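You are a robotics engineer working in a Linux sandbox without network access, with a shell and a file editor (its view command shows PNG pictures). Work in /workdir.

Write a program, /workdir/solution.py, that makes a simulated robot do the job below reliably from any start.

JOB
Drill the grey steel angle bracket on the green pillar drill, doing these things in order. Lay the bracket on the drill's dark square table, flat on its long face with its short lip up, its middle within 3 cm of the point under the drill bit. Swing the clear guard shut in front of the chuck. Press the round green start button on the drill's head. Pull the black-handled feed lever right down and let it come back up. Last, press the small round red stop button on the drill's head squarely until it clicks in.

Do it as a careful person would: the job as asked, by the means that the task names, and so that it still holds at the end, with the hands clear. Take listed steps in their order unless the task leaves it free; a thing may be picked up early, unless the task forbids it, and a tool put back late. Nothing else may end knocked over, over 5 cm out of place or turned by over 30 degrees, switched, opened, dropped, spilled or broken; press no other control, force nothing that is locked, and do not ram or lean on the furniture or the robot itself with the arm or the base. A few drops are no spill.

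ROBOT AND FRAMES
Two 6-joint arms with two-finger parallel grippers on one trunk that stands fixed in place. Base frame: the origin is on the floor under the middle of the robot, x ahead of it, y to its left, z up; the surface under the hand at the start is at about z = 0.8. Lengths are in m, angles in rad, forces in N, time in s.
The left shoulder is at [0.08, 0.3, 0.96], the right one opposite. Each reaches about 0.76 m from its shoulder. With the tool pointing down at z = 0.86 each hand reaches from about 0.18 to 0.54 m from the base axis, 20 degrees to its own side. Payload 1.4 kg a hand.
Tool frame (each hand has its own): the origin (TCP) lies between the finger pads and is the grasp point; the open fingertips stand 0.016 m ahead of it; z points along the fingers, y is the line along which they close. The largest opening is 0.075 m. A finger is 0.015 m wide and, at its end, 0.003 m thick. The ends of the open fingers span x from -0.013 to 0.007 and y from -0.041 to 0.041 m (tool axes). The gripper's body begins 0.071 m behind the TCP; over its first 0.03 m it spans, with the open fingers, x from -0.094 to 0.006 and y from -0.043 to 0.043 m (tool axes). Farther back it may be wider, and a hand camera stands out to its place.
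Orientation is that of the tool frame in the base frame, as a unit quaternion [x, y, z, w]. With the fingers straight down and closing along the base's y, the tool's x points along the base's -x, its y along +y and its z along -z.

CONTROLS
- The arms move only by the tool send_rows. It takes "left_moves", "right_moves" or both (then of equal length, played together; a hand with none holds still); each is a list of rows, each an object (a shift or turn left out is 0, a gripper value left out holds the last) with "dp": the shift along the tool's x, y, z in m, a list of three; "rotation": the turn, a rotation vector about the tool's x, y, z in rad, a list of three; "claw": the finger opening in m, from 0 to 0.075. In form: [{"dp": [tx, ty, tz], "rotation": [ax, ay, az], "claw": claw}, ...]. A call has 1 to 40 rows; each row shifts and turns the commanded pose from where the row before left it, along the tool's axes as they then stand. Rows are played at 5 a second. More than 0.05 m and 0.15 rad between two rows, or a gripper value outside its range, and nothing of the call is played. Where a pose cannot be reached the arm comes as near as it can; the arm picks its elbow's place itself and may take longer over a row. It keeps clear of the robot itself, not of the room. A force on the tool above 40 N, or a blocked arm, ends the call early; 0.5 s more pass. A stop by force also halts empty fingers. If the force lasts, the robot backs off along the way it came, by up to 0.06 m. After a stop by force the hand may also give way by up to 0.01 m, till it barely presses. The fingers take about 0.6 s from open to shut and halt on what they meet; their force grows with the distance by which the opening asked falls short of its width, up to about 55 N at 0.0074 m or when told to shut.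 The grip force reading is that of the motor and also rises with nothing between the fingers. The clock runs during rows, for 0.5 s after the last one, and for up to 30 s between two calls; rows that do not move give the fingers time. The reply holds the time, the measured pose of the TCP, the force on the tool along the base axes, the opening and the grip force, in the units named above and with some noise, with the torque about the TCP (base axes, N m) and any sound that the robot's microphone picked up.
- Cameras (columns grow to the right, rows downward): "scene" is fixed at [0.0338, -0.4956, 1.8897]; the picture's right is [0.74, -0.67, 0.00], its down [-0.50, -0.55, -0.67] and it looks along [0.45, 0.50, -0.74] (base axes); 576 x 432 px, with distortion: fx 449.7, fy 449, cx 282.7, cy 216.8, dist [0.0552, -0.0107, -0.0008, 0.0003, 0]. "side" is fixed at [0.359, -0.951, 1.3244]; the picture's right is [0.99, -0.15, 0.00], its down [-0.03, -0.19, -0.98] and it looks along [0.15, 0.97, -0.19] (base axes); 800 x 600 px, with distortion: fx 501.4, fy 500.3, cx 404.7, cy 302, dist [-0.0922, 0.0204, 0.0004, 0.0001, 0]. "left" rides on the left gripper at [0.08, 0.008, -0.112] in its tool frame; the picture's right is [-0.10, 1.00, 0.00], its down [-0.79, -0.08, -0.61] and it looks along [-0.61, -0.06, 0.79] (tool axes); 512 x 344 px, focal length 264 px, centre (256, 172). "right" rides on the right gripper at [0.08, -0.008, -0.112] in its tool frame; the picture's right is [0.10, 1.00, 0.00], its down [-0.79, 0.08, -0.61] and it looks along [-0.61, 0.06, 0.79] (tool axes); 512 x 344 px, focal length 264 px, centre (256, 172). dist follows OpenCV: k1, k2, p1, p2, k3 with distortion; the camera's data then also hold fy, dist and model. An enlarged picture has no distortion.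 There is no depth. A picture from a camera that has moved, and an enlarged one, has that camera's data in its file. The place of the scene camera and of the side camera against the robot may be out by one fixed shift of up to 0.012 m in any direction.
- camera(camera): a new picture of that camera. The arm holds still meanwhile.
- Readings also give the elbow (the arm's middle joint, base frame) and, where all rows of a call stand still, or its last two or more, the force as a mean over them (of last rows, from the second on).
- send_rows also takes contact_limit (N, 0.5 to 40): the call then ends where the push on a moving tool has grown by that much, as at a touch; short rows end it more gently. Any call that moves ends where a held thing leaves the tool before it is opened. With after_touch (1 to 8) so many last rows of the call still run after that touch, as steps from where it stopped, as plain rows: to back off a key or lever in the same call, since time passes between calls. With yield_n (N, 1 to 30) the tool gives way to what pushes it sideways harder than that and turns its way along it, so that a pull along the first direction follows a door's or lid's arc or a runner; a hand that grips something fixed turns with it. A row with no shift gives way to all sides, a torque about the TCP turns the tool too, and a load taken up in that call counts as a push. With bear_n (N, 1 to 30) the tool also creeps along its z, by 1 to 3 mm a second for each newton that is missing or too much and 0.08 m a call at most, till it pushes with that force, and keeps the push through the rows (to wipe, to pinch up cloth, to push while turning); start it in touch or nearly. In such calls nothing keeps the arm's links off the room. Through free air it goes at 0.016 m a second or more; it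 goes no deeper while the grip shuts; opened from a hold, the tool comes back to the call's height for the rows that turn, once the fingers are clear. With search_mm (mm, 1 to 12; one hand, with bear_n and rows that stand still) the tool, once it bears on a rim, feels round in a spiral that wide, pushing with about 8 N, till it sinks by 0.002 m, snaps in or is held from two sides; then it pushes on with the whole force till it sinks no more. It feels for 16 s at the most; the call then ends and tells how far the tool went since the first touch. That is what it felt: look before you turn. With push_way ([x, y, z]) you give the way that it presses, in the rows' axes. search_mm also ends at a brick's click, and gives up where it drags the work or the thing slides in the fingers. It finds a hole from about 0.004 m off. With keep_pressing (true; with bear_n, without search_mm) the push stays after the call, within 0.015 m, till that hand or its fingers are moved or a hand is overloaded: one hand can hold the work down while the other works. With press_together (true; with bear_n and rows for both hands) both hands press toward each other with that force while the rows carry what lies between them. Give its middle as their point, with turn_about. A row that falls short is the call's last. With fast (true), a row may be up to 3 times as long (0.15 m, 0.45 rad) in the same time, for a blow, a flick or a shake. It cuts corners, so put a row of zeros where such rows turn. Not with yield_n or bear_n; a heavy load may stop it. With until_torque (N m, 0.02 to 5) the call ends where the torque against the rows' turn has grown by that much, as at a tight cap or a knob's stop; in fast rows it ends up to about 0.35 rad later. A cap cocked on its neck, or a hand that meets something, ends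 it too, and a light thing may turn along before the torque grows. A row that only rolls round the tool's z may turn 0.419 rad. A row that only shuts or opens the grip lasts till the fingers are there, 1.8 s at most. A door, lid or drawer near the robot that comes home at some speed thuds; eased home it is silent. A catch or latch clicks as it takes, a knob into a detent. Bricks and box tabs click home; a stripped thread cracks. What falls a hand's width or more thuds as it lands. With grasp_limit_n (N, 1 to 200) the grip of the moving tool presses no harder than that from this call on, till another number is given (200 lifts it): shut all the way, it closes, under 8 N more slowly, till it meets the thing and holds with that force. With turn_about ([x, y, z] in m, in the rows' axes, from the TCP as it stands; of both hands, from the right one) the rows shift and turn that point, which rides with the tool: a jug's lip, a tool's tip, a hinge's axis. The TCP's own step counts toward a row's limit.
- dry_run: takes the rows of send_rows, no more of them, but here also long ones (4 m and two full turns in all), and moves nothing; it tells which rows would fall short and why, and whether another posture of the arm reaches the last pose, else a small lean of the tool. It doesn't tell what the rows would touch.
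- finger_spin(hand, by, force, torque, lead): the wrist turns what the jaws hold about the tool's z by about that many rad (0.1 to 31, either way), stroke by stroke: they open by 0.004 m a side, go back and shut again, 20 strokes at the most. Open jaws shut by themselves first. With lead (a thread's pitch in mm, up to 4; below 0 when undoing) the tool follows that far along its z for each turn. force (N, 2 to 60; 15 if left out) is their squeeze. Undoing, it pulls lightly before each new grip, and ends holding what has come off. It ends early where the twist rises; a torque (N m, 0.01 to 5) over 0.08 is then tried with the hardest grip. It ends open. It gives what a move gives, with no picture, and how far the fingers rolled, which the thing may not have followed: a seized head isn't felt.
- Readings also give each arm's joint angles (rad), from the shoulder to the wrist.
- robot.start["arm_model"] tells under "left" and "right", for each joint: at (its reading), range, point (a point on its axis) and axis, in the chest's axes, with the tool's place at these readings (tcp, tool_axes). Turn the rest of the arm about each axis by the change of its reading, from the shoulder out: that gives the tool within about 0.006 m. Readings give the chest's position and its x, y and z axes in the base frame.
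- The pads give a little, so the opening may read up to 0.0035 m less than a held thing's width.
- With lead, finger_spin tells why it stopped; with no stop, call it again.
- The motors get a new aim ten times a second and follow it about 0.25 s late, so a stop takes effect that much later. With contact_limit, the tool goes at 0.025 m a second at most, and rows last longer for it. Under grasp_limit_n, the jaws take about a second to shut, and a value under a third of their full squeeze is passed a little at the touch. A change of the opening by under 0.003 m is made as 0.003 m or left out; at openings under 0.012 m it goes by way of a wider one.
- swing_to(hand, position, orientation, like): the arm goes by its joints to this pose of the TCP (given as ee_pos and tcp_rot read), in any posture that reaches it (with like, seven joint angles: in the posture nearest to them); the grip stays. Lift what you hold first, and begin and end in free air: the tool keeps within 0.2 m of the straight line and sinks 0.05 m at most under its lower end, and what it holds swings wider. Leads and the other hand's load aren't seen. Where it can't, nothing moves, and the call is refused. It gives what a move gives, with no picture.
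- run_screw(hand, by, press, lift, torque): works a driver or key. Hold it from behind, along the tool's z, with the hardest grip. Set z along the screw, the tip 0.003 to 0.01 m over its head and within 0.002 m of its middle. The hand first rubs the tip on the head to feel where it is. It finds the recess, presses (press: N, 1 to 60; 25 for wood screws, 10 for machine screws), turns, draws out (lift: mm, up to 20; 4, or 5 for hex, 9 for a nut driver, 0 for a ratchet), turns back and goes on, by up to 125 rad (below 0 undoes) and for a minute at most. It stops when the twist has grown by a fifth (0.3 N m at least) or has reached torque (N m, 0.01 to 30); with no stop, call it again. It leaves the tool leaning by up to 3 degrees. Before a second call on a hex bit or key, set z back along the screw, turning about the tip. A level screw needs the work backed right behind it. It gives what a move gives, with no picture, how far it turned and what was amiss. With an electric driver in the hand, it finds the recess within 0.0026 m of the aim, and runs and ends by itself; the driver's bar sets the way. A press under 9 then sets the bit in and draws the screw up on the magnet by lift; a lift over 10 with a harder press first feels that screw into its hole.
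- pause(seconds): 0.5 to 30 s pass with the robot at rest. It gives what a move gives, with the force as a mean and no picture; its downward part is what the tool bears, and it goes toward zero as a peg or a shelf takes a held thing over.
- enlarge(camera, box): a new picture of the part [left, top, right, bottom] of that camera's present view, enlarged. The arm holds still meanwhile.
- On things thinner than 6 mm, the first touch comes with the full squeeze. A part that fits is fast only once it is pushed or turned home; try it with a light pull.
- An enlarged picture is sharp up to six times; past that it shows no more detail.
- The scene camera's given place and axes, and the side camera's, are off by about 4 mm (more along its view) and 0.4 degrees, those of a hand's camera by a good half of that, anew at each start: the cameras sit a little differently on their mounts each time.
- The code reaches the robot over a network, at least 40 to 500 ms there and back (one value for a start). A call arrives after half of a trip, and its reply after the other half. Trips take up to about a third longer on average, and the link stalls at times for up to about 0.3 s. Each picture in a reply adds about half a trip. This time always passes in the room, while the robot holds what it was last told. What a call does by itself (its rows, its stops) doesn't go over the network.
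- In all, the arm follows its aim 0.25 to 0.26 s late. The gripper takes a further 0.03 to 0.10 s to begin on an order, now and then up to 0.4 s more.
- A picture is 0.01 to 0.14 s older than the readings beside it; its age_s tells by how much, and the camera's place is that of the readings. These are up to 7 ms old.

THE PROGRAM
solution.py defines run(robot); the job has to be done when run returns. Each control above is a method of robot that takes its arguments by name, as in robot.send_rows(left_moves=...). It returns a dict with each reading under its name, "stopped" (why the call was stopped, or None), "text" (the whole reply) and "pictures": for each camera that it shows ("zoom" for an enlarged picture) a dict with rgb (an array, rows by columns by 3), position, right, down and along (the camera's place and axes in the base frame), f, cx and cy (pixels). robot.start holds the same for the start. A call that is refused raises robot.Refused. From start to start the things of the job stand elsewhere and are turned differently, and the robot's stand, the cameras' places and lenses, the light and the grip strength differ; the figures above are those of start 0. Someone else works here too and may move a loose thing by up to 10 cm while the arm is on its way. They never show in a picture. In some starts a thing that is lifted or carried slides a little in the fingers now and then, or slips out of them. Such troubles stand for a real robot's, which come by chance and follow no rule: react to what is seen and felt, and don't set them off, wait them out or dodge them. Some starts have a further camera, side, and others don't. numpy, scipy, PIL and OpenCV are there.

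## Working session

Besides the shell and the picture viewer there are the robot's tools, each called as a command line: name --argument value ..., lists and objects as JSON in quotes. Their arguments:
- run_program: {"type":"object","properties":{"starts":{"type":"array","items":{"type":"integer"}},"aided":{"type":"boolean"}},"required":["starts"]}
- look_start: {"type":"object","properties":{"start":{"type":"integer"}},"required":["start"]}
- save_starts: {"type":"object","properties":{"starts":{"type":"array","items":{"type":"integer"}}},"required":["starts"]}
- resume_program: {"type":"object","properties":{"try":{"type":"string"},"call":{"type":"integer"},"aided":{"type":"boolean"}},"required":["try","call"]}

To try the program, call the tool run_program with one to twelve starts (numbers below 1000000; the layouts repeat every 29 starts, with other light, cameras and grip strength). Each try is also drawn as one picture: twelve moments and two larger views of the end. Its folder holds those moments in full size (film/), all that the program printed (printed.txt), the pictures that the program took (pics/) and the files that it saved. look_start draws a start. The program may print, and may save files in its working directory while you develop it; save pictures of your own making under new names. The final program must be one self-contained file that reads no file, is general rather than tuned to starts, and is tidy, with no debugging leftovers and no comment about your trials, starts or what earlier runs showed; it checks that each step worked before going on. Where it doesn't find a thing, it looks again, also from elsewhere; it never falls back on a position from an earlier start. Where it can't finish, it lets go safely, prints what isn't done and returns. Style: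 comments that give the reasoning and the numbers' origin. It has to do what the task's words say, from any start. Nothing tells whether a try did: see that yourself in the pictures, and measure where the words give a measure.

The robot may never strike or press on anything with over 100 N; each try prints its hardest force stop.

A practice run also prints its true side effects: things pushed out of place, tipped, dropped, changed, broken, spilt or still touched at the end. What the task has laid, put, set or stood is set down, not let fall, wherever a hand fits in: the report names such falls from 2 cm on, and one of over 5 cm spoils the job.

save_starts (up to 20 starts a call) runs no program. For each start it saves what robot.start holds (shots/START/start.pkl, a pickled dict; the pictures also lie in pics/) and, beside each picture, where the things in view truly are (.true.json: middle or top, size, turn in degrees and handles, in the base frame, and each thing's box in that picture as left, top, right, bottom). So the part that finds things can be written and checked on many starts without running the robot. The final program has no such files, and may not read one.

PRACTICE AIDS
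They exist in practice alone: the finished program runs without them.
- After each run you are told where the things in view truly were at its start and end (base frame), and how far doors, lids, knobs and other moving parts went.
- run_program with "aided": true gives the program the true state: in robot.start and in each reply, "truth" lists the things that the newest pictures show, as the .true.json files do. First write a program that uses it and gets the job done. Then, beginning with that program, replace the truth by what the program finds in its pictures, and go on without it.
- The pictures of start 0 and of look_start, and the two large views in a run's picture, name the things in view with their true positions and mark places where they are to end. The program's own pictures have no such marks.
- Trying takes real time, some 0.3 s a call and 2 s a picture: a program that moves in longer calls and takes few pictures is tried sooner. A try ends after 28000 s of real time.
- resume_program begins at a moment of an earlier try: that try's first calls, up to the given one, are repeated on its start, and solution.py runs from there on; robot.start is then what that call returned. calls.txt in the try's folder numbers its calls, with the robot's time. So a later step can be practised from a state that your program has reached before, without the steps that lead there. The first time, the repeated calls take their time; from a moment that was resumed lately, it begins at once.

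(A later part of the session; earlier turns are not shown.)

```bash
cd /workdir && cat parts/g_job.py
```

```text
# ---------------------------------------------------------------- the job

JAWS = .036             # opening round the 8 mm lip: 14 mm of play a side
TIP = np.array([.004, 0, .016])     # the foremost spot of the shut fingers, in the tool's frame

# Aiming 10 mm short of the bit leaves 15 mm to the fence and 20 mm to the task's limit.
# It also keeps the bit out of the flange's middle hole, in which it would snatch the bracket round.
GOALS = [flat(-.010, 0, 0, yaw) for yaw in (0, 180)]
# The hand's camera forbids fingers flatter than 50 degrees on the bench, and the drill's head
# forbids steeper ones under the bit. So the bracket is mostly set down at the table's front
# and taken anew, and where no arm reaches both it and the table, on the bench before that.
TABLE_STOPS = [flat(x, y, 0, yaw + half) for half in (0, 180) for yaw in (0, 20, -20, 40)
               for y in (0, -.035) for x in (-.058, -.068)]
BENCH_STOPS = [flat(x, y, BENCH_Z, yaw) for x, y in ((-.10, -.27), (-.17, -.23), (-.19, -.14), (-.19, 0))
               for yaw in (0, 30, -30, 180)]


def surface_at(x, y):
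    """The levels at which a bracket could lie with its middle there."""
    levels = [high[2] for low, high, _ in (TABLE, FOOT) if low[0] < x < high[0] and low[1] < y < high[1]]
    return levels or [BENCH_Z]


def on_table(pose):
    return pose[2, 3] > -.01


def could_lie(pose):
    """On the drill itself the bracket is not sought behind the fence, among the column's grey parts."""
    return pose[2, 3] < BENCH_Z + .02 or pose[0, 3] < .03


def grasp(bracket, end, pitch, short):
    """The tool's pose on the lip, from either end and that far short of its middle, the tips 2 mm above the flange."""
    axes = aim(end, pitch)
    return bracket @ frame((short if end else -short, LIP_Y, .010 - (axes @ (.007, 0, .017))[2]), axes)


def hover(pose):
    """Where the hand stands before and after it works at a pose: off the lip's end and a bit higher."""
    return shifted(backed(pose, .055), .015 * Z)


def touching(point, axes, tip=TIP):
    return frame(point - axes @ tip, axes)


def hooked(bracket, axes):
    """The tool's pose with the shut fingers' lowest corner on the outer hole."""
    return touching(apply(bracket, OUTER_HOLE), axes, np.multiply(FINGER[2], (1, -np.sign(axes[2, 1]), 1)))


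def pushed(start, spot, way):
    """The bracket's poses, 1 cm of the fingertip's way apart, as it is pushed at a spot (in its own axes)."""
    # Its middle stays 3 cm or more from the table's edges and 5 cm from the bench's, and it is not sent
    # away from the robot where the reach is nearly at an end. If it lies beyond that, it must not get worse.
    if on_table(start):
        blocks, low, high = [FENCE[:2]], (-.07, -.06), (0, .06)
    else:
        blocks, low, high = [FOOT[:2], *CLAMPS], (BENCH_FRONT + .05, -.45), (.03, .33)
    low, high = np.minimum(low, start[:2, 3] - .001), np.maximum(high, start[:2, 3] + .001)
    rim = [(x, y, 0) for x in (-.025, -.012, 0, .012, .025) for y in np.linspace(-.045, .045, 7)]

    def gap(pose):
        return box_distances(apply(pose, rim)[:, :2], np.array(blocks)[:, :, :2]).min()

    # Behind a far face the finger bears on the edge with about the bracket's own weight,
    # which draws the middle of the friction halfway to it.
    middle = (BRACKET_BALANCE + spot) / 2 if start[0, :3] @ way < -.5 else BRACKET_BALANCE
    lever = (spot - middle) * (1, 1, 0)
    spin = np.cross(lever, way) / FRICTION_RADIUS ** 2
    twist = np.r_[spin, way] * .005 / length(way + np.cross(spin, lever))
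    step = frame(middle) @ nudge(twist) @ frame(-middle)
    poses, least = [start], min(gap(start), 0) - 1e-4
    while len(poses) <= 14:
        pose = poses[-1] @ step
        if gap(pose) < least:
            # Against a block it is shoved aside, unless it runs into it head on.
            out = max((X, -X, Y, -Y), key=lambda out: gap(shifted(pose, .005 * out)))
            pose = shifted(pose, (least - gap(pose)) * out)
            if out @ pose[:3, :3] @ way < -.5:
                break
        if (pose[:2, 3] < low).any() or (pose[:2, 3] > high).any():
            break
        poses.append(pose)
    return poses[::2]


def astray(pose):
    """How far a bracket is from the good places on its level, counting a wrong turn as up to 5 cm."""
    away = min(length((pose - stop)[:2, 3]) for stop in (TABLE_STOPS if on_table(pose) else BENCH_STOPS))
    return away + .05 * abs(np.sin(np.radians(yaw_of(pose) - 15)))


def looks_like_steel(view, pose, share=.8):
    """Whether a bracket's flange at this pose in the camera's axes is grey, and brighter than the ground round it.

    In log red the steel stands out from the bench by 0.9 and from the drill's table by 0.5. Where the
    light glances off the table, part of that is nearly as bright, so the ground's darker quarter counts.
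    """
    flange, ground = (view.colours(spots[view.shows(spots)])
                      for spots in (apply(pose, FLANGE_SPOTS), apply(pose, GROUND_SPOTS)))
    return (len(flange) > 6 and len(ground) > 1 and is_grey(flange).mean() > share
            and np.median(flange[:, 0]) - np.percentile(ground[:, 0], 25) > .25)


class Job:
    def __init__(self, robot):
        self.robot = robot
        self.belief = Belief(robot.start)
        self.arms = {hand: Arm(self, hand) for hand in HANDS}
        self.fixed_cameras = [camera for camera in ("scene", "side") if camera in robot.start["pictures"]]
        self.guard = 90             # degrees open, until it has been seen
        self.bracket_known = False
        self.gauged = set()         # hands whose camera has seen the drill
        self.missed_at = None       # where the bracket was last looked for in vain
        self.known_holds = {}
        self.pressed = False        # whether the button pressed last was the green one
        self.started = False        # whether the green one was pressed at all

    def obstacles(self, but=None):
        """Boxes round everything near the drill but the thing that is to be touched."""
        things = {"guard": guard_boxes(self.guard), "lever": LEVER_BOXES, "buttons": BUTTON_BOXES}
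        if self.bracket_known and not self.belief.holder:
            things["bracket"] = [box_round(apply(self.belief.bracket(), BRACKET_CORNERS), 0)]
        return np.array(FIXTURES + [box for name in things if name != but for box in things[name]])

    def use(self, hand):
        for other in HANDS:
            if other != hand:
                self.arms[other].rest()
        return self.arms[hand]

    # -- looking

    def attempt(self, view, shape, where, least, prepare=None, loose=False):
        """Fit a shape on a copy of the belief; give the share of edges found and the copy, if that is enough."""
        trial = copy.deepcopy(self.belief)
        if prepare:
            prepare(trial)
        share = trial.fit(view, shape, where, loose)
        return (share, trial) if share >= least else (0, None)

    def adopt(self, *attempts):
        _, trial = max(attempts, key=lambda item: item[0], default=(0, None))
        self.belief = trial or self.belief
        return trial is not None

    def hand_view(self, hand):
        view = View(hand, self.robot.camera(camera=hand)["pictures"][hand])
        self.belief.note(hand, view.pose @ inverse(self.belief.mounts[hand]))
        for body in gripper_bodies(self.arms[hand].width):
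            view.block(apply(inverse(self.belief.eye(view)) @ self.belief.tool(hand), body))
        return view

    def fixed_view(self, camera, point, radius):
        """An enlarged picture round a point, or None where the camera doesn't cover it."""
        whole = View(camera, self.robot.start["pictures"][camera])
        point = apply(inverse(self.belief.eye(whole)), point)
        half = radius * whole.focal / point[2] * np.array([4 / 3, 1])
        size = np.array(whole.free.shape[::-1])
        if not whole.shows(point) or (2 * half >= size).any():
            return None
        corner = np.clip(whole.pixels(point) - half, 0, size - 2 * half)
        box = np.r_[corner, corner + 2 * half].astype(int).tolist()
        return View(camera, self.robot.enlarge(camera=camera, box=box)["pictures"]["zoom"])

    def gauge(self, view):
        """Correct the camera's pose by the drill. Chance finds a third of its edges, a true fit over half."""
        return self.adopt(self.attempt(view, DRILL, lambda belief: np.eye(4), .5))

    def viewpoint(self, arm, point, distances, pitches, wanted=.03):
        """The first of the easiest poses from which a point shows just ahead of the fingertips, or None."""
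        balls, boxes = gripper_balls(arm.width), self.obstacles()
        best = 0, None
        for distance, pitch, swing in itertools.product(distances, pitches, (.5, 0, 1)):
            axes = aim(swing * arm.heading(point), pitch)
            # The fingers leave free what lies within 30 degrees of the tool's axis, seen from the camera.
            eye = point - distance * axes @ about(Y, -20) @ Z
            pose = frame(eye - axes @ self.belief.mounts[arm.hand][:3, 3], axes)
            if not DRILL.hides(point[None], eye)[0]:
                best = max(best, (arm.ease([pose], balls, boxes, wanted), pose), key=lambda item: item[0])
            if best[0] == 1:
                break
        return best[1]

    def look(self, hand, point, distances, pitches, wanted=.03):
        """Bring a hand's camera to bear on a point. Give the picture, or None where the arm can't."""
        pose = self.viewpoint(self.arms[hand], np.array(point), distances, pitches, wanted)
        if pose is None:
            return None
        self.use(hand).travel(pose)
        view = self.hand_view(hand)
        if self.gauge(view):
            self.gauged.add(hand)
        return view

    def calibrate(self, hand):
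        """Before an arm first works near anything, it looks at the drill's table from a safe way off."""
        for point in ((-.08, 0, .002), (-.10, .06, .002), (-.10, -.06, .002)):
            if hand not in self.gauged:
                self.look(hand, point, (.36, .42, .31), (35, 45, 25, 55), wanted=.07)
        if hand not in self.gauged:
            raise Trouble("the %s hand's camera does not make out the drill" % hand)

    def find_drill(self):
        start = self.robot.start
        for hand, arm in self.arms.items():
            view = View(hand, start["pictures"][hand])
            self.adopt(self.attempt(view, fingers(arm.width), lambda belief: belief.tool(hand), .7))
        places = [flat(x, y, 0, yaw) for x in np.arange(-.2, .21, .1) for y in np.arange(-.4, .41, .1)
                  for yaw in range(-30, 31, 6)]

        def search(view):
            return self.adopt(*(self.attempt(view, DRILL, lambda belief: np.eye(4), .62, lambda b: b.put_drill(pose))
                                for pose in self.belief.scan(view, DRILL, places, .048, .008)[:5]))

        found = any(search(View(camera, start["pictures"][camera])) for camera in self.fixed_cameras)
        for arm in self.arms.values():
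            # Straight up first: what stands on the bench round the hands is not known.
            arm.move(shifted(arm.pose, .12 * Z), step=.028)
            arm.rest()
        if not found and not any(search(View(camera, self.robot.camera(camera=camera)["pictures"][camera]))
                                 for camera in self.fixed_cameras):
            raise Trouble("the drill is not to be seen")

    def bracket_attempt(self, view, pose):
        def prepare(belief):
            belief.put_bracket(pose, .008)
            if view.camera in HANDS:
                # The bracket tells better than the drill's edges how far the hand is from it.
                belief.loosen(Belief.SHIFT[view.camera], [.002] * 3)

        share, trial = self.attempt(view, BRACKET, Belief.bracket, .72, prepare, loose=True)
        if trial and could_lie(trial.bracket()) and looks_like_steel(view, inverse(trial.eye(view)) @ trial.bracket()):
            return share, trial
        return 0, None

    def spot_bracket(self, view):
        """Find the bracket in a picture: where it is thought to be, else wherever something grey shows."""
        def both_ways(pose):
            # Turned end for end it still fits up to 0.9 of its outline, so the two have to compete.
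            return [self.bracket_attempt(view, pose @ flat(0, 0, 0, yaw)) for yaw in (0, 180)]

        if view is None:
            return False
        attempts = both_ways(self.lying()) if self.bracket_known else []
        best = max((share for share, _ in attempts), default=0)
        if best < .88:
            eye = self.belief.eye(view)
            spots = np.array([(x, y, z + .008) for x in np.arange(BENCH_FRONT, .25, .03)
                              for y in np.arange(-.47, .3, .03) for z in surface_at(x, y)])
            seen = apply(inverse(eye), spots)
            spots = spots[view.shows(seen) & is_grey(view.colours(seen)) & ~DRILL.hides(spots, eye[:3, 3])]
            if best:
                # A middling fit may be that of a bracket a little way off.
                spots = spots[length(spots - self.lying()[:3, 3]) < .07]
            places = [flat(x, y, z - .008, yaw) for x, y, z in spots for yaw in range(0, 360, 12)]
            poses = self.belief.scan(view, BRACKET, list(filter(could_lie, places)), .016, .004)
            for pose in [pose for pose in poses[:200] if looks_like_steel(view, inverse(eye) @ pose, .6)][:5]:
                attempts += both_ways(pose)
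        found = self.adopt(*attempts)
        self.bracket_known |= found
        return found

    def lying(self):
        """The bracket's pose, taken as flat on the nearest level."""
        pose = self.belief.bracket()
        level = min((BENCH_Z, FOOT[1][2], 0), key=lambda z: abs(z - pose[2, 3]))
        return flat(*pose[:2, 3], level, yaw_of(pose))

    def find_bracket(self):
        """Look where the bracket was last, then with the fixed cameras, then from over each part of the bench."""
        def by_hand(spot):
            point = np.add(spot, .01 * Z)
            aside = {hand: abs(arm.heading(point)) > 50 for hand, arm in self.arms.items()}
            for hand in sorted(HANDS, key=lambda hand: (hand not in self.gauged, aside[hand])):
                self.calibrate(hand)
                view = self.look(hand, point, (.36, .3, .44), (30, 20, 42, 52), wanted=.05)
                if view:
                    return self.spot_bracket(view)
            return False

        def by_fixed(camera):
            self.finish()
            view = self.fixed_view(camera, (0, -.15, -.06), .33)
            # From so far off other grey things may fit, so its word does not outweigh a miss from near by.
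            return view and self.gauge(view) and self.spot_bracket(view) and not self.missed_here()

        spots = [(-.06, -.25, BENCH_Z), (-.19, -.25, BENCH_Z), (-.18, -.05, BENCH_Z), (-.05, 0, 0),
                 (.08, -.3, BENCH_Z), (-.15, -.38, BENCH_Z), (-.15, .2, BENCH_Z)]
< truncated lines 293-552 >
...t touches down early, by no more than the lip's 22 mm.
        arm.creep(shifted(pose, .001 * Z), within=.003, slack=.022)
        arm.move(shifted(pose, -.003 * Z), share=.3)
        arm.trim = np.zeros(6)
        arm.move(frame(arm.pose[:3, 3], pose[:3, :3]), share=0)
        arm.grip(JAWS)
        self.belief.put_bracket(self.lying(), .005)
        arm.move(hover(arm.pose), step=.012)

    def recover(self):
        """After a mishap: lay down what is still held, open the fingers and draw the hands up."""
        for arm in self.arms.values():
            if arm.loaded and self.holding(arm):
                self.lay_aside(arm)
            elif not arm.resting:
                if arm.loaded:
                    x, y, z = self.belief.bracket()[:3, 3]
                    level = max([level for level in surface_at(x, y) if level < z + .01], default=BENCH_Z)
                    self.belief.put_bracket(flat(x, y, level, yaw_of(self.belief.bracket())), .01)
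                arm.grip(np.clip(arm.width + .01, JAWS, .075))
                arm.trim = np.zeros(6)
                arm.move(hover(arm.pose), step=.012)
            arm.confirm_command()

    def lay_aside(self, arm):
        """Set a held bracket down on the surface under it, or else on a free stretch of bench."""
        now = self.belief.bracket()
        x, y, z = now[:3, 3]
        below = [flat(x, y, level, yaw_of(now)) for level in surface_at(x, y) if -.01 < z - level < .07]
        target = (below or BENCH_STOPS)[0]
        pose = self.setting_pose(arm, target, shifted(arm.pose, (target - now)[:3, 3]))
        if not below:
            arm.travel(hover(pose))
        self.set_down(arm, pose)

    def lay_bracket(self):
        """Look, make one carry or slide, and look again, until the bracket is seen under the bit."""
        def under_bit():
            # Seen to 3 mm or so, a bracket within 2 cm is safely within the task's 3 cm.
            return on_table(self.lying()) and length(self.lying()[:2, 3]) < .02

        self.find_bracket()
        for _ in range(12):
            if under_bit():
                return
            self.known_holds = {}
            start = self.lying()
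            ease, way, target = self.plan_carry(start)
            if way and (ease > .5 or start[2, 3] > BENCH_Z):
                if self.look_closely(way[0]):
                    self.carry(way, target)
                    if under_bit():
                        self.find_bracket()
            else:
                method, slide, hand, manner = self.plan_slide(start)
                if self.look_closely(hand):
                    method(slide, hand, manner)
                    self.find_bracket()
                    if self.moved(start) < .006:
                        raise Trouble("the bracket did not slide")
        raise Trouble("the bracket could not be brought under the bit")

    # -- guard, buttons, lever

    def easiest(self, choices, poses_for, opening, but):
        """Of choices (hand, manner), the first that is easy, or else the easiest, for all the poses of a step."""
        balls, boxes = gripper_balls(opening), self.obstacles(but)
        ease, hand, manner = max(((min(self.arms[hand].ease(poses_for(manner), balls, boxes), .6), hand, manner)
                                  for hand, manner in choices), key=lambda item: item[0])
        if ease <= 0:
            raise Trouble("no hand reaches the " + but)
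        return hand, manner

    def see_guard(self, hand):
        """Measure the guard's angle by the yellow strip along its clear pane."""
        self.arms[hand].grip(.075)
        view = self.look(hand, (-.05, .05, .17), (.3, .35, .26), (70, 60, 80), wanted=.04)
        if view is None:
            raise Trouble("the guard cannot be looked at")
        to_camera = inverse(self.belief.eye(view))

        def yellow(opened, z):
            points = apply(to_camera, [on_guard(.07, along, z, opened) for along in np.linspace(.004, .102, 20)])
            return view.colours(points) @ (.5, .5, -1) * view.shows(points)

        # Yellow signs hang behind the drill, so only what is yellower than above and below it counts.
        angles = np.arange(0, 101, 2)
        scores = [np.clip(yellow(a, .21) - np.maximum(yellow(a, .198), yellow(a, .222)), 0, .6).mean() for a in angles]
        if max(scores) > .15:
            self.guard = angles[np.argmax(scores)]
        return max(scores) > .15

    def shut_guard(self):
        def pushing(manner, opened, off=0):
            # Low on the pane, under its knob and 2 cm from its free edge. The hand turns with the pane:
            # fingers that pointed at the hinge would wedge it.
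            swing, pitch = manner
            return touching(on_guard(.073 + off, .085, .122, opened), aim(-25 - swing * max(opened, 0) / 90, pitch))

        choices = [(hand, (swing, pitch)) for hand in HANDS[::-1] for swing in (35, 25) for pitch in (80, 86, 76)]
        hand, manner = self.easiest(choices, lambda m: [pushing(m, a) for a in (90, 45, 0, -6)], 0, "guard")
        self.calibrate(hand)
        arm = self.use(hand)
        self.see_guard(hand)
        arm.grip(0)
        arm.travel(pushing(manner, self.guard, .04))
        arm.creep(pushing(manner, self.guard, .01), within=.004)
        arm.heard = ""
        # The catch clicks as it takes; past the shut angle each step adds some 5 N.
        for opened in [*np.arange(self.guard, 12, -13), 8, 4, 1, -2, -5, -8]:
            if "click" in arm.heard:
                break
            arm.move(pushing(manner, opened), step=.012)
            if arm.miss(pushing(manner, opened)) > .025:
                raise Trouble("the guard does not give way")
        self.guard = 0
        arm.move(backed(pushing(manner, 0, .03), .02))
        seen = self.see_guard(hand)
        if (self.guard > 10 and seen) or ("click" not in arm.heard and (self.guard > 2 or not seen)):
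            raise Trouble("the guard has not latched")

    def patch(self, view, point):
        """The colour of a 6 mm square on the head's front, or None where the picture doesn't show it."""
        square = [(0, y, z) for y in (-.003, 0, .003) for z in (-.003, 0, .003)]
        spots = apply(inverse(self.belief.eye(view)), point + square)
        return np.median(view.colours(spots), axis=0) if view.shows(spots).mean() > .6 else None

    def see_panel(self, hand):
        """Look at the head. Give the green button's place, the red one's, and whether the lamp is lit."""
        self.calibrate(hand)
        self.arms[hand].grip(.075)
        beside_lamp = LAMP + (.007, .022, 0)
        for aside in (0, -.03, .03):
            view = self.look(hand, (-.079, aside, .31), (.24, .28, .32), (85, 75, 92), wanted=.04)
            colours = [view and self.patch(view, point) for point in (*BUTTONS, LAMP, beside_lamp)]
            if all(colour is not None for colour in colours):
                # A step of 0.5 in log colour is a factor of 1.6, far more than shading makes on one face.
                greener = (colours[0] - colours[1]) @ (-1, 1, 0)
                if abs(greener) > .5:
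                    return (*BUTTONS[::1 if greener > 0 else -1], (colours[2] - colours[3]).mean() > .5)
        raise Trouble("the drill's buttons are not to be made out")

    def switch(self, on):
        """Press the green or the red button, with shut fingers along its axis, unless the lamp shows it done."""
        def poses_for(axes):
            return [touching(button + depth * X, axes) for button in BUTTONS for depth in (-.04, .004)]

        choices = [(hand, aim(yaw, pitch, roll)) for yaw, pitch in ((0, 89), (5, 87), (-5, 87), (10, 85), (-10, 85))
                   for roll in (0, 90, -90) for hand in HANDS]
        hand, axes = self.easiest(choices, poses_for, 0, "buttons")
        green, red, lit = self.see_panel(hand)
        if lit == on and self.pressed == on:
            return
        arm, face = self.use(hand), touching(green if on else red, axes)
        arm.grip(0)
        arm.travel(shifted(face, -.035 * X))
        self.gauge(self.hand_view(hand))
        arm.creep(shifted(face, -.006 * X), within=.0012)
        arm.heard = ""
        self.pressed, self.started = on, self.started or on
        # The button goes in by 4 mm. Aiming at a force rather than deeper keeps the tip from skidding.
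        # It clicks a little before it is right in, which takes 5 N against the joints' friction.
        for force in (3, 5, 9, 14):
            arm.move(shifted(face, .004 * X), step=.004, force=force * X)
            if "click" in arm.heard and force >= 5:
                break
        arm.move(shifted(face, -.002 * X))
        arm.move(shifted(face, -.04 * X), step=.015)
        if self.see_panel(hand)[2] != on:
            raise Trouble("the lamp shows that the drill has not " + ("started" if on else "stopped"))

    def see_lever(self, hand):
        """Look at the lever. Give whether its black handle shows at rest, darker than what is beside it."""
        view = self.look(hand, on_lever(.12) + .02 * Y, (.32, .28, .36, .24), (90, 100, 80, 110), wanted=.04)
        if view is None:
            return False
        handle = np.array([on_lever(radius) for radius in np.linspace(.115, .18, 9)])
        on, beside = (apply(inverse(self.belief.eye(view)), handle - aside * Y) for aside in (0, .028))
        darker = (view.colours(beside) - view.colours(on)).mean(1)[view.shows(on) & view.shows(beside)]
        return len(darker) > 1 and np.median(darker) > .4

    def pull_lever(self):
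        def holding(pitches, pulled):
            # At a yaw of 10 degrees the pads lie flat on the outward leaning handle all the way.
            # The wrist goes along with the lever's turn as far as it can; for the rest the handle turns in the pads.
            # It is held near its end: farther in, the fingertips would catch on the belt cover.
            return frame(on_lever(.177, pulled), aim(10, np.interp(pulled, (0, LEVER_ON_WORK), pitches)))

        def lead(pulled, force, squeeze):
            """Aim at an angle with a pull along the arc. Give the angle reached, or None if the handle got away."""
            way = on_lever(1, pulled + 1) - on_lever(1, pulled)
            try:
                arm.tug(holding(pitches, pulled), force * way / length(way), squeeze)
            except Trouble as trouble:
                # A soft arm that merely sticks may count as blocked; it can go on from where it is.
                if "blocked" not in str(trouble):
                    return None
            x, _, z = arm.pose[:3, 3] - LEVER_HUB
            return LEVER_REST - np.degrees(np.arctan2(z, -x)) if in_hand() else None

        def in_hand():
            return .024 < arm.width < .035      # the handle reads about 30 mm

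        choices = [(hand, (top, bottom)) for hand in HANDS for bottom in (112, 104) for top in (92, 100, 108, 116)]
        hand, pitches = self.easiest(choices, lambda p: [holding(p, a) for a in range(0, 91, 30)], .055, "lever")
        self.calibrate(hand)
        arm = self.use(hand)
        arm.grip(.075)
        self.see_lever(hand)
        arm.travel(backed(holding(pitches, 0), .075))
        self.gauge(self.hand_view(hand))
        arm.grip(.055)
        arm.creep(holding(pitches, 0))
        arm.grip(0, limit=14)
        arm.trim = np.zeros(6)
        # Each step aims 5 degrees ahead, and what it falls short adds to the pull. The lever is right down
        # when it gives no more under a growing pull, near the angle at which the bit meets the flange.
        pulled, force, stalled = 0, 2, 0
        while stalled < 3 and in_hand() and force < 18 and pulled < LEVER_STOP:
            # The pads hold 0.75 of the squeeze. More squeeze than is needed keeps the handle from turning
            # in them, which stops mattering at the bottom.
            reached = lead(pulled + 5, force, 45 if pulled + 5 > LEVER_ON_WORK else max(14, 3 * force))
            if reached is None:
                break
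            force += .35 * (pulled + 5 - reached)
            stalled = stalled + 1 if reached > LEVER_ON_WORK - 3 and reached - pulled < 1.5 else 0
            pulled = reached
        # Let the spring lift the lever, with the hand going along so that it doesn't fly up. The fingers
        # open 12 degrees short of the top, where they are still well clear of the belt cover.
        for back in np.linspace(pulled, min(pulled, 12 + max(pulled - LEVER_ON_WORK, 0)), 10)[1:]:
            if in_hand():
                lead(back, back / 60, 26)
        arm.grip(.06)
        arm.move(backed(arm.pose, .08), step=.015)
        arm.confirm_command()
        arm.grip(.075)
        if stalled < 2 and pulled < LEVER_STOP:
            raise Trouble("the lever did not come right down")
        if not self.see_lever(hand):
            raise Trouble("the lever is not seen to be up again")

    def repeat(self, step, tries):
        """Do a step. After a mishap, recover and begin it anew; the recovery may need several tries as well."""
        for failed in range(tries):
            try:
                if failed:
                    self.recover()
                return step()
            except Trouble as trouble:
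                if failed == tries - 1:
                    raise
                print("Trying again:", trouble)

    def finish(self):
        for arm in self.arms.values():
            arm.rest()

    def leave_safe(self):
        """When the job can't be finished: let go, stop the drill if it was started, and draw back."""
        steps = [("let go", self.recover)]
        steps += [("stop the drill", lambda: self.switch(False))] if self.started else []
        for name, step in steps + [("take the hands away", self.finish)]:
            try:
                self.repeat(step, 3)
            except (Trouble, self.robot.Refused) as trouble:
                print("Could not %s: %s" % (name, trouble))


def run(robot):
    job = Job(robot)
    # The bracket gets the most tries: it may be moved by someone or slip, and takes several carries.
    steps = [("find the drill", job.find_drill, 1),
             ("lay the bracket under the bit", job.lay_bracket, 9),
             ("shut the guard", job.shut_guard, 4),
             ("make sure that the bracket is still under the bit", job.lay_bracket, 9),
             ("start the drill", lambda: job.switch(True), 4),
             ("pull the feed lever", job.pull_lever, 4),
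             ("stop the drill", lambda: job.switch(False), 4),
             ("take the hands away", job.finish, 3)]
    for done, (_, step, tries) in enumerate(steps):
        try:
            job.repeat(step, tries)
        except (Trouble, robot.Refused) as trouble:
            print("Giving up:", trouble)
            print("Not done:", "; ".join(name for name, *_ in steps[done:]))
            job.leave_safe()
            return
    print("The bracket is drilled and the drill is stopped.")
```

```bash
cd /workdir && sed -n 290,555p parts/g_job.py
```

```text
        spots = [(-.06, -.25, BENCH_Z), (-.19, -.25, BENCH_Z), (-.18, -.05, BENCH_Z), (-.05, 0, 0),
                 (.08, -.3, BENCH_Z), (-.15, -.38, BENCH_Z), (-.15, .2, BENCH_Z)]
        if not (self.bracket_known and by_hand(self.lying()[:3, 3])
                or any(by_fixed(camera) for camera in self.fixed_cameras) or any(by_hand(spot) for spot in spots)):
            self.bracket_known = False
            raise Trouble("the bracket is not to be seen lying flat")

    def look_closely(self, hand):
        """A last look from just over the bracket. False if the plan has to be made anew."""
        if hand not in self.gauged:
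            # The arm's true reach is only known from now on; it may differ by 2 cm.
            self.calibrate(hand)
            return False
        before = self.lying()
        view = self.look(hand, before[:3, 3] + .02 * Z, (.21, .25, .3), (45, 35, 52, 25, 60), wanted=.025)
        if not self.spot_bracket(view):
            self.missed()
        return self.moved(before) < .02

    def moved(self, before):
        return length(apply(before, BRACKET_CORNERS) - apply(self.lying(), BRACKET_CORNERS)).max()

    def check_place(self, hand):
        """With the fingers just off the bracket, make sure that no one has moved it meanwhile."""
        if not self.adopt(self.attempt(self.hand_view(hand), BRACKET, Belief.bracket, .72)):
            self.missed()

    def missed_here(self):
        return self.missed_at is not None and self.moved(self.missed_at) < .012

    def missed(self):
        """Have the bracket sought anew, unless that has just found it here again: then it merely shows badly."""
        if not self.missed_here():
            self.missed_at = self.lying()
            raise Trouble("the bracket seems to have been moved")

    # -- the bracket

    def holds(self, bracket):
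        """The ease of each way (hand, end, pitch, short) in which the lip of a bracket lying there can be held."""
        key = bracket.round(4).tobytes()
        if key not in self.known_holds:
            balls, boxes = gripper_balls(JAWS), self.obstacles(but="bracket")
            ways = self.known_holds[key] = {}
            # Under the open guard only the lip's near end can be reached. Held there the bracket may droop,
            # which does no harm just above the table; still, that is the last choice.
            manners = [(pitch, 0) for pitch in (46, 50, 38, 25, 10, 58, 66, 74, 82)]
            manners += [(pitch, short) for short in (.015, .029) for pitch in (66, 74, 82) if on_table(bracket)]
            for hand, end, (pitch, short) in itertools.product(HANDS, (0, 180), manners):
                pose = grasp(bracket, end, pitch, short)
                ease = self.arms[hand].ease([pose, hover(pose), shifted(pose, .012 * Z)], balls, boxes)
                if ease > .25:
                    ways[hand, end, pitch, short] = .25 - short if short else ease
        return self.known_holds[key]

    def best_carry(self, start, stops, legs):
        """The easiest (ease, way, target) that begins a passage to a goal by way of stops, in that many legs."""
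        best = 0, None, None
        here = self.holds(start)
        for target in stops[legs - 1] if here else ():
            there = self.holds(target)
            ease, way = max(((min(here[way], there[way]), way) for way in here if way in there),
                            key=lambda item: item[0], default=(0, None))
            if ease > best[0] and legs > 1:
                ease = min(ease, max(self.best_carry(target, stops, fewer)[0] for fewer in range(1, legs)))
            if ease > best[0]:
                best = ease, way, target
            if best[0] == 1:
                break
        return best

    def plan_carry(self, start):
        """The next carry toward the goal. Each further leg has to be paid for with more ease."""
        stops = [GOALS, TABLE_STOPS, BENCH_STOPS]
        best = 0, None, None
        for legs in (1, 2) if on_table(start) else (1, 2, 3):
            ease, way, target = self.best_carry(start, stops, legs)
            if ease > best[0]:
                best = ease, way, target
            if best[0] > .5:
                break
        return best

    def push_poses(self, spot, normal, slide, least):
        """A hand and its poses that push the bracket through a slide with over the least ease, or None.

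        Pressing on top and dragging would only skid, so the tip goes down beside a face. Behind a
        far face, the slanting finger bears on its upper edge, which holds as well.
        """
        balls, boxes = gripper_balls(0), self.obstacles(but="bracket")
        balls[:, 2] = np.minimum(balls[:, 2], .007)     # the very tip is to touch the bench
        # The tip comes down 9 mm off the face, and its middle stays 4 mm off it.
        path = [apply(slide[0], spot - .009 * normal)] + [apply(pose, spot - .004 * normal) for pose in slide[1:]]
        if on_table(slide[0]) and not all(0 in surface_at(x, y) for x, y, _ in path):
            return None
        lip = np.array([BRACKET.boxes[1][:2]])
        for pitch, roll, hand in itertools.product((44, 36, 50, 56, 61), (0, 45, -45, 90, -90), HANDS):
            arm = self.arms[hand]
            axes = aim(arm.heading(path[0]), pitch, roll)
            ends = [touching(point + .002 * Z, axes) for point in (path[0], path[-1], path[0] + .02 * Z)]
            if arm.ease(ends, balls, boxes, wanted=.004) > least:
                off_lip = box_distances(apply(inverse(slide[0]) @ ends[0], balls[:, :3]), lip) - balls[:, 3]
                if off_lip.min() > .003:
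                    return hand, [touching(point + .002 * Z, axes) for point in path]
        return None

    def plan_drag(self, start, least):
        """A slide, a hand and its axes that draw the bracket along by its outer hole, or None.

        The hole is 3 cm nearer than the far face. With the tool rolled by 70 degrees the fingertip dips
        into it with a steep side foremost, which holds across the arm and 30 degrees toward the robot.
        """
        balls, boxes = gripper_balls(0), self.obstacles(but="bracket")
        for (hand, arm), side in itertools.product(self.arms.items(), (-1, 1)):
            heading = arm.heading(apply(start, OUTER_HOLE))
            axes, way = aim(heading, 63, 70 * side), about(Z, heading + 120 * side - yaw_of(start)) @ X
            slide = pushed(start, BRACKET_BALANCE, way)
            poses = [hooked(pose, axes) for pose in slide]
            # The free end has to lead, or the lip would swing round against the fingers.
            if (way[1] < -.5 and len(slide) > 3 and astray(slide[-1]) < astray(start)
                    and arm.ease(poses, balls, boxes, wanted=.004) > least):
                return slide, hand, axes
        return None

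    def plan_slide(self, start):
        """How to slide a bracket that is hard to pick up: the method, the slide, the hand and its manner.

        That is the first of a short series of pushes after which it is easy (best-first search), or else a drag.
        """
        def pushes_from(pose, done, least):
            for push in PUSH_SPOTS:
                slide = pushed(pose, *push)
                if len(slide) > 2 and self.push_poses(*push, slide[:3], least):
                    # One more push has to gain 2 cm to be worth while.
                    yield from ((astray(slide[count - 1]) + .02 * len(done), done, push, slide[:count])
                                for count in range(3, len(slide) + 1))

        nearest = astray(start), None
        # With a nearly straight elbow the readings of a tip that bears on the bench are poor, so such pushes come last.
        for least in (1, .5, 0):
            waiting, seen = list(pushes_from(start, [], .99 * least)), set()
            while waiting and len(seen) < 40:
                waiting.sort(key=lambda item: -item[0])
                _, done, push, slide = waiting.pop()
                cell = (*np.round(slide[-1][:2, 3] / .012), round(yaw_of(slide[-1]) / 10))
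                plan = cell not in seen and self.push_poses(*push, slide, .99 * least)
                if plan:
                    seen.add(cell)
                    series = done + [(slide, *plan)]
                    # A push falls short by a centimetre at times, so the bracket has to be easy to take there too.
                    if all(self.plan_carry(pose)[0] > .5 for pose in slide[-2:]):
                        return (self.push, *series[0])
                    nearest = min(nearest, (astray(slide[-1]), series[0]), key=lambda item: item[0])
                    waiting += pushes_from(slide[-1], series, .99 * least)
            plan = self.plan_drag(start, .99 * least)
            if plan:
                return (self.drag, *plan)
        if nearest[1] is None:
            raise Trouble("the bracket lies where no hand can take or slide it")
        return (self.push, *nearest[1])

    def drag(self, slide, hand, axes):
        arm = self.use(hand)
        arm.travel(hover(shifted(hooked(slide[0], axes), .02 * Z)))
        self.check_place(hand)
        arm.grip(0)
        # The hole forgives 2 mm and the stretched arm is up to 4 mm off its readings, so it is led in by sight.
        for height in (.012, .002, .002, .002):
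            arm.creep(shifted(hooked(self.belief.bracket(), axes), height * Z), within=max(height / 4, .0012))
            self.belief.loosen(Belief.SHIFT[hand], [.004] * 3)
            self.check_place(hand)
            if arm.miss(shifted(hooked(self.belief.bracket(), axes), .001 * Z)) < .002:
                break
        # The tip sinks in by 2 mm. 3 N keep it there, and 2 N are about what the bracket slides at.
        first, way = shifted(hooked(self.belief.bracket(), axes), -.002 * Z), (slide[-1] - slide[0])[:3, 3]
        arm.move(first, force=-3 * Z)
        for share in np.linspace(.05, 1, len(slide)):
            arm.move(shifted(first, share * way), step=.006, force=2 * way / length(way) - 3 * Z)
        self.belief.put_bracket(slide[-1], .008)
        arm.trim = np.zeros(6)
        arm.move(frame(arm.pose[:3, 3], axes))
        arm.move(shifted(arm.pose, .04 * Z), step=.015)
        arm.grip(.075)

    def push(self, slide, hand, poses):
        arm = self.use(hand)
        arm.travel(hover(shifted(poses[0], .02 * Z)))
        self.check_place(hand)
        poses = [shifted(pose, (self.lying() - slide[0])[:3, 3]) for pose in poses]
        arm.grip(0)
        arm.creep(shifted(poses[0], .035 * Z), within=.004)
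        arm.creep(shifted(poses[0], .014 * Z), within=.003)
        # 3.5 N keeps the tip down at the 8 mm face. Where it leads the way it would dig in like a chisel,
        # so there it only gets the 1 N with which the joints' friction holds an arm up as it reaches out.
        way = (poses[-1] - poses[0])[:2, 3]
        arm.trim, force = np.zeros(6), -Z * (1 if way @ poses[0][:2, 2] > .2 * length(way) else 3.5)
        # The bracket slides at 2 or 3 N. The arm gives 1 mm to 0.12 N, so what it falls short is made up by force.
        for pose in poses + poses[-1:]:
            arm.move(pose, step=.012, force=force)
            force = np.clip(force + 120 * (pose - arm.pose)[:3, 3] * (1, 1, 0), -5, 5)
        self.belief.put_bracket(slide[-1], .008)
        # First a little way back, so as not to lift the bracket's edge.
        clear = shifted(frame(arm.pose[:3, 3], poses[-1][:3, :3]), .3 * (poses[-2] - poses[-1])[:3, 3])
        arm.move(clear, step=.015)
        arm.move(shifted(clear, .04 * Z), step=.015)
        arm.grip(.075)

    def check_grip(self, arm):
        """See how the bracket sits in the fingers now, and where the hand is under its weight."""
        view = self.hand_view(arm.hand)
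        self.belief.loosen(Belief.BRACKET, [.06, .02, .06, .003, .001, .003])
        self.adopt(self.attempt(view, BRACKET, Belief.bracket, .65))
        flange = BRACKET_CORNERS[BRACKET_CORNERS[:, 2] < .01]
        view.block(apply(inverse(self.belief.eye(view)) @ self.belief.bracket(), flange))
        view.maps.clear()
        self.gauge(view)

    def setting_pose(self, arm, target, planned):
        """The tool's pose that lays the bracket on a target, levelled as far as the arm can."""
        held = inverse(arm.pose) @ self.belief.bracket()
        balls, boxes = gripper_balls(JAWS), self.obstacles(but="bracket")
        for share in (1, .5, 0):
            axes = blend(planned, target @ inverse(held), share)[:3, :3]
            bracket = frame(axes=axes) @ held
            lowest = apply(bracket, BRACKET_CORNERS)[:, 2].min()
            pose = frame(target[:3, 3] - (*bracket[:2, 3], lowest), axes)
            if arm.ease([pose], balls, boxes) > 0:
                break
        return pose

    def holding(self, arm):
        """The 8 mm lip reads 4.5 to 8 mm, as the pads give."""
        return .004 < arm.width < .012

    def carry(self, way, target):
        arm = self.use(way[0])
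        arm.travel(hover(grasp(self.lying(), *way[1:])))
        self.check_place(arm.hand)
        start = self.lying()
        taking, planned = grasp(start, *way[1:]), grasp(target, *way[1:])
        arm.grip(JAWS)
        arm.creep(taking)
        arm.grip(0)
        if not self.holding(arm):
            raise Trouble("the fingers missed the lip")
        # The closing fingers centre the lip.
        self.belief.put_bracket(shifted(start, start[:3, 1] * ((arm.pose - taking)[:3, 3] @ start[:3, 1])), .003)
        self.belief.take_bracket(arm.hand)
        arm.creep(shifted(taking, .012 * Z), within=.005)
        if not on_table(start):
            arm.move(hover(taking), step=.015)
            arm.travel(shifted(hover(planned), .01 * Z))
            self.check_grip(arm)
        setting = self.setting_pose(arm, target, planned)
        arm.creep(shifted(setting, .012 * Z), within=.003)
        if not self.holding(arm):
            raise Trouble("the bracket slipped out")
        self.set_down(arm, setting)

    def set_down(self, arm, pose):
        """Lower the bracket and let the surface take its weight before the fingers open."""
        # If it has slid down in the fingers it touches down early, by no more than the lip's 22 mm.
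        arm.creep(shifted(pose, .001 * Z), within=.003, slack=.022)
        arm.move(shifted(pose, -.003 * Z), share=.3)
        arm.trim = np.zeros(6)
```

```bash
cd /workdir && cat parts/f_arm.py
```

```text
# ---------------------------------------------------------------- moving the arms

def box_round(points, by):
    return np.min(points, 0) - by, np.max(points, 0) + by


def box_distances(points, boxes):
    """From each box (rows) to each point (columns); below 0 inside."""
    outside = np.maximum(boxes[:, None, 0] - points, points - boxes[:, None, 1])
    return length(np.maximum(outside, 0)) + np.minimum(outside.max(2), 0)


CLAMPS = [((x - .013, -.143, BENCH_Z), (x + .013, .143, -.095)) for x in (-.107, .212)]
FIXTURES = [box[:2] for box in (TABLE, FENCE, FOOT, HEAD, COVER)] + CLAMPS + [
    ((BENCH_FRONT - .01, -2, -1), (.5, 2, BENCH_Z)),                    # bench
    ((.135, -.035, BENCH_Z), (.205, .035, .25)),                        # column
    ((-.020, -.020, .123), (.020, .020, .25)),                          # chuck
    ((-.010, -.010, .075), (.010, .010, .125)),                         # bit
    ((-.100, -2, BENCH_Z), (.5, -.53, .15)),                            # the neighbouring workplaces
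    ((-.130, .40, BENCH_Z), (.5, 2, 0))]
BUTTON_BOXES = [box_round([*BUTTONS, LAMP], np.array([0, .011, .011]))]
LEVER_BOXES = [box_round([on_lever(r)], .014) for r in np.arange(.03, .2, .02)]


def guard_boxes(opened):
    pane = [(.07, along) for along in np.arange(0, .11, .02)] + [(.02, 0), (.045, 0)]
    knob = [on_guard(out, .091, .18, opened) for out in (.07, .095)]
    posts = [[on_guard(*spot, z, opened) for z in (.10, .21)] for spot in pane]
    return [box_round(post, .008) for post in posts] + [box_round(knob, .009)]


def gripper_balls(opening):
    """The gripper as balls (tool x, y, z, radius), from the robot's description and its own pictures."""
    balls = [(.087, 0, -.122, .021), (.045, 0, -.125, .01), (-.044, 0, -.115, .042), (-.044, 0, -.16, .04)]
    balls += [(x, y, z, .008) for x in (-.088, -.044, 0) for y in (-.037, 0, .037) for z in (-.066, -.092)]
    for side, z in itertools.product((-1, 1), np.arange(.015, -.07, -.016)):
        thick = np.interp(z, (-.055, -.014, .016), (.024, .008, .002))
        far = np.interp(z, (-.06, .012), (-.06, -.008))
        section = (.005, thick), (far / 2, .7 * thick), (far, 0)
        balls += [(x, side * (opening / 2 + out), z, .002) for x, out in section]
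    return np.array(balls)


# The rest of the arm as balls, each on the frame of a joint: forearm, wrist, wrist motor.
ARM_BALLS = [(2, (-.06, 0, z), .045) for z in (.04, .11, .18)] + [(3, (0, 0, 0), .045), (3, (-.085, 0, .074), .034)]


class Arm:
    """Moves one hand to true poses in the drill's frame, though its joints are soft and stick."""

    def __init__(self, job, hand):
        self.job, self.hand = job, hand
        self.command = read_pose(job.robot.start, hand)     # rows are steps from this pose
        self.command_sure = False
        self.width = job.robot.start[hand + "_gripper_width"]
        self.posture = job.robot.start[hand + "_joint angles"]
        self.trim = np.zeros(6)                             # what friction and sag take off the joints
        self.heard = ""
        self.resting = False

    @property
    def belief(self):
        return self.job.belief

    @property
    def pose(self):
        return self.belief.tool(self.hand)

    @property
    def loaded(self):
        return self.belief.holder == self.hand

    def heading(self, point):
        """The yaw in which the arm reaches out to a point."""
        way = point - apply(self.belief.base(self.hand), SHOULDER[self.hand])
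        return np.degrees(np.arctan2(way[1], way[0]))

    # -- what can be reached

    def clearance(self, joints, balls, boxes):
        poses = self.belief.links(self.hand, joints)
        centres = np.vstack([apply(poses[-1], balls[:, :3])] + [apply(poses[k], at) for k, at, _ in ARM_BALLS])
        return (box_distances(centres, boxes) - np.r_[balls[:, 3], [r for *_, r in ARM_BALLS]]).min()

    def ease(self, poses, balls, boxes, wanted=.008):
        """0 or less where a pose is out of reach or hits a box; 1 with 0.2 rad and the wanted clearance to spare."""
        least = 1
        for pose in poses:
            joints = self.belief.joints_for(self.hand, pose)
            least = min(least, room(joints) / .2)
            if least > 0:
                least = min(least, self.clearance(joints, balls, boxes) / wanted)
            if least <= 0:
                break
        return least

    def route(self, goal):
        """Joint waypoints to a pose: straight if that is clear, else drawn back, up or aside at both ends."""
        balls, boxes = gripper_balls(self.width), self.job.obstacles()
        if self.loaded:
            corners = apply(inverse(self.pose) @ self.belief.bracket(), BRACKET_CORNERS)
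            balls = np.vstack([balls, np.column_stack([corners, np.full(len(corners), .004)])])
        ends = [self.belief.joints[self.hand], self.belief.joints_for(self.hand, goal)]
        near = [self.clearance(end, balls, boxes) - .003 for end in ends]

        def clear(a, b, widening):
            # Under way the hand trails by 2 cm or so; only near the ends may it come as close as they do.
            for joints in np.linspace(a, b, 3 + int(length(b - a) / .06)):
                need = min(.025, *(gap + widening * length(joints - end) for gap, end in zip(near, ends)))
                if self.clearance(joints, balls, boxes) < need:
                    return False
            return True

        def ways_out(end, widening, asides):
            pose = self.belief.links(self.hand, end)[-1]
            vias = [within_reach(self.belief.joints_for(self.hand, shifted(pose, by)))
                    for by in itertools.product((0, -.04, -.09, -.15), asides, (0, .04, .09, .15, .22))]
            return [end] + [via for via in vias[1:] if clear(end, via, widening)]

        for widening, asides in itertools.product((.04, 0), ((0,), (0, .06, -.06))):
            if clear(*ends, widening):
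                return ends[1:]
            pairs = itertools.product(*(ways_out(end, widening, asides) for end in ends))
            for a, b in sorted(pairs, key=lambda vias: length(np.diff([ends[0], *vias, ends[1]], axis=0)).sum()):
                if clear(a, b, widening):
                    return [a, b, ends[1]]
        raise Trouble("no free way for the %s hand" % self.hand)

    # -- sending

    def take_in(self, reply):
        self.belief.note(self.hand, read_pose(reply, self.hand))
        self.width = reply[self.hand + "_gripper_width"]
        self.posture = reply[self.hand + "_joint angles"]
        self.heard += str(reply.get("heard", ""))
        if reply["stopped"]:
            # A stop leaves the command about where the hand stands.
            self.command, self.command_sure = read_pose(reply, self.hand), False
            self.trim = np.zeros(6)
            raise Trouble("the %s hand was stopped: %s" % (self.hand, reply["stopped"]))
        if "out of reach" in reply["text"]:
            # The robot then keeps the place, and takes the turn that it has got to for its command.
            self.command, self.command_sure = frame(self.command[:3, 3], read_pose(reply, self.hand)[:3, :3]), False

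    def play(self, rows, **options):
        for first in range(0, len(rows), 40):
            self.take_in(self.job.robot.send_rows(**{self.hand + "_moves": rows[first:first + 40]}, **options))

    def rows_to(self, joints, step, force=(0, 0, 0), share=1):
        """Rows of step metres that lead the command to a posture, offset so as to exert a force.

        A held bracket's weight is borne by the given share.
        """
        wrench = np.r_[force, 0., 0, 0]
        if self.loaded:
            lever = apply(self.belief.bracket(), BRACKET_BALANCE) - self.pose[:3, 3]
            wrench += share * BRACKET_WEIGHT * np.r_[Z, np.cross(lever, Z)]
        wrench = (wrench.reshape(2, 3) @ self.belief.drill()[:3, :3].T).ravel()
        goal = within_reach(joints + self.trim + wrench @ jacobian(self.hand, joints) / STIFFNESS)
        here = joints_for(self.hand, self.command)
        rates = [jacobian(self.hand, q) @ (goal - here) for q in (here, goal)]
        count = 1 + int(max(max(length(rate[:3]), .3 * length(rate[3:])) for rate in rates) / step)
        rows = []
        for between in np.linspace(here, goal, count + 1)[1:]:
            pose = forward(self.hand, between)
            twist = twist_of(inverse(self.command) @ pose)
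            rows.append({"dp": twist[3:].tolist(), "rotation": twist[:3].tolist()})
            self.command, self.resting = pose, False
        return rows

    def grip(self, opening, limit=200):
        # Under a limit the fingers shut slowly.
        self.play([{"claw": opening}] + [{}] * (1 if limit == 200 else 8), grasp_limit_n=limit)

    def move(self, pose, step=.008, **load):
        self.play(self.rows_to(self.belief.joints_for(self.hand, pose), step, **load) + [{}])

    def tug(self, pose, force, squeeze):
        """Pull what is gripped toward a pose.

        A call that ends with the hand some 9 cm behind its command counts as blocked, and that is only
        about 10 N on these soft joints. So whatever is over 5 N is let off again within the call.
        """
        joints = self.belief.joints_for(self.hand, pose)
        rows = self.rows_to(joints, .03, force)
        if length(force) > 5:
            rows += [{}] * 2 + self.rows_to(joints, .03, 5 * force / length(force)) + [{}]
        self.play(rows, grasp_limit_n=squeeze)

    def travel(self, goal):
        """A long move through free air."""
        self.trim = np.zeros(6)
        step = .02 if self.loaded else .028
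        self.play([row for joints in self.route(goal) for row in self.rows_to(joints, step)] + [{}])
        self.confirm_command()

    def correct(self, pose):
        """Add what the joints fell short to the trim; over 0.08 rad it would be a contact, not friction."""
        short = within_reach(self.belief.joints_for(self.hand, pose)) - self.belief.joints[self.hand]
        self.trim = np.clip(self.trim + .85 * short, -.08, .08)

    def miss(self, pose):
        return length((self.pose - pose)[:3, 3])

    def creep(self, goal, within=.002, slack=.008):
        """Go straight to a pose in legs of 15 mm, correcting after each, and settle there, or within the slack."""
        start = self.pose
        gap = twist_of(inverse(start) @ goal)
        legs = 1 + int(max(length(gap[3:]), .15 * length(gap[:3])) / .015)
        for leg in range(1, legs + 4):
            pose = blend(start, goal, min(leg / legs, 1))
            self.move(pose)
            if leg >= legs and self.miss(goal) < within:
                return
            self.correct(pose)
        if self.miss(goal) > within + slack:
            raise Trouble("something is in the way of the %s hand" % self.hand)

    def rest(self):
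        """Park high and to the side, clear of the drill and of the other arm's work."""
        if not self.resting:
            place = SHOULDER[self.hand] * (1, 1.4, 1) + (.27, 0, .14)
            self.travel(inverse(self.belief.drill()) @ frame(place, aim(0, 60)))
            self.resting = True

    def confirm_command(self):
        """Rows only tell steps. After a stop, a swing to the pose already held makes the command known again."""
        if not self.command_sure:
            quaternion = Rotation.from_matrix(self.command[:3, :3]).as_quat()
            self.take_in(self.job.robot.swing_to(hand=self.hand, position=self.command[:3, 3].tolist(),
                                                 orientation=quaternion.tolist(), like=list(self.posture)))
            self.command_sure = True
```

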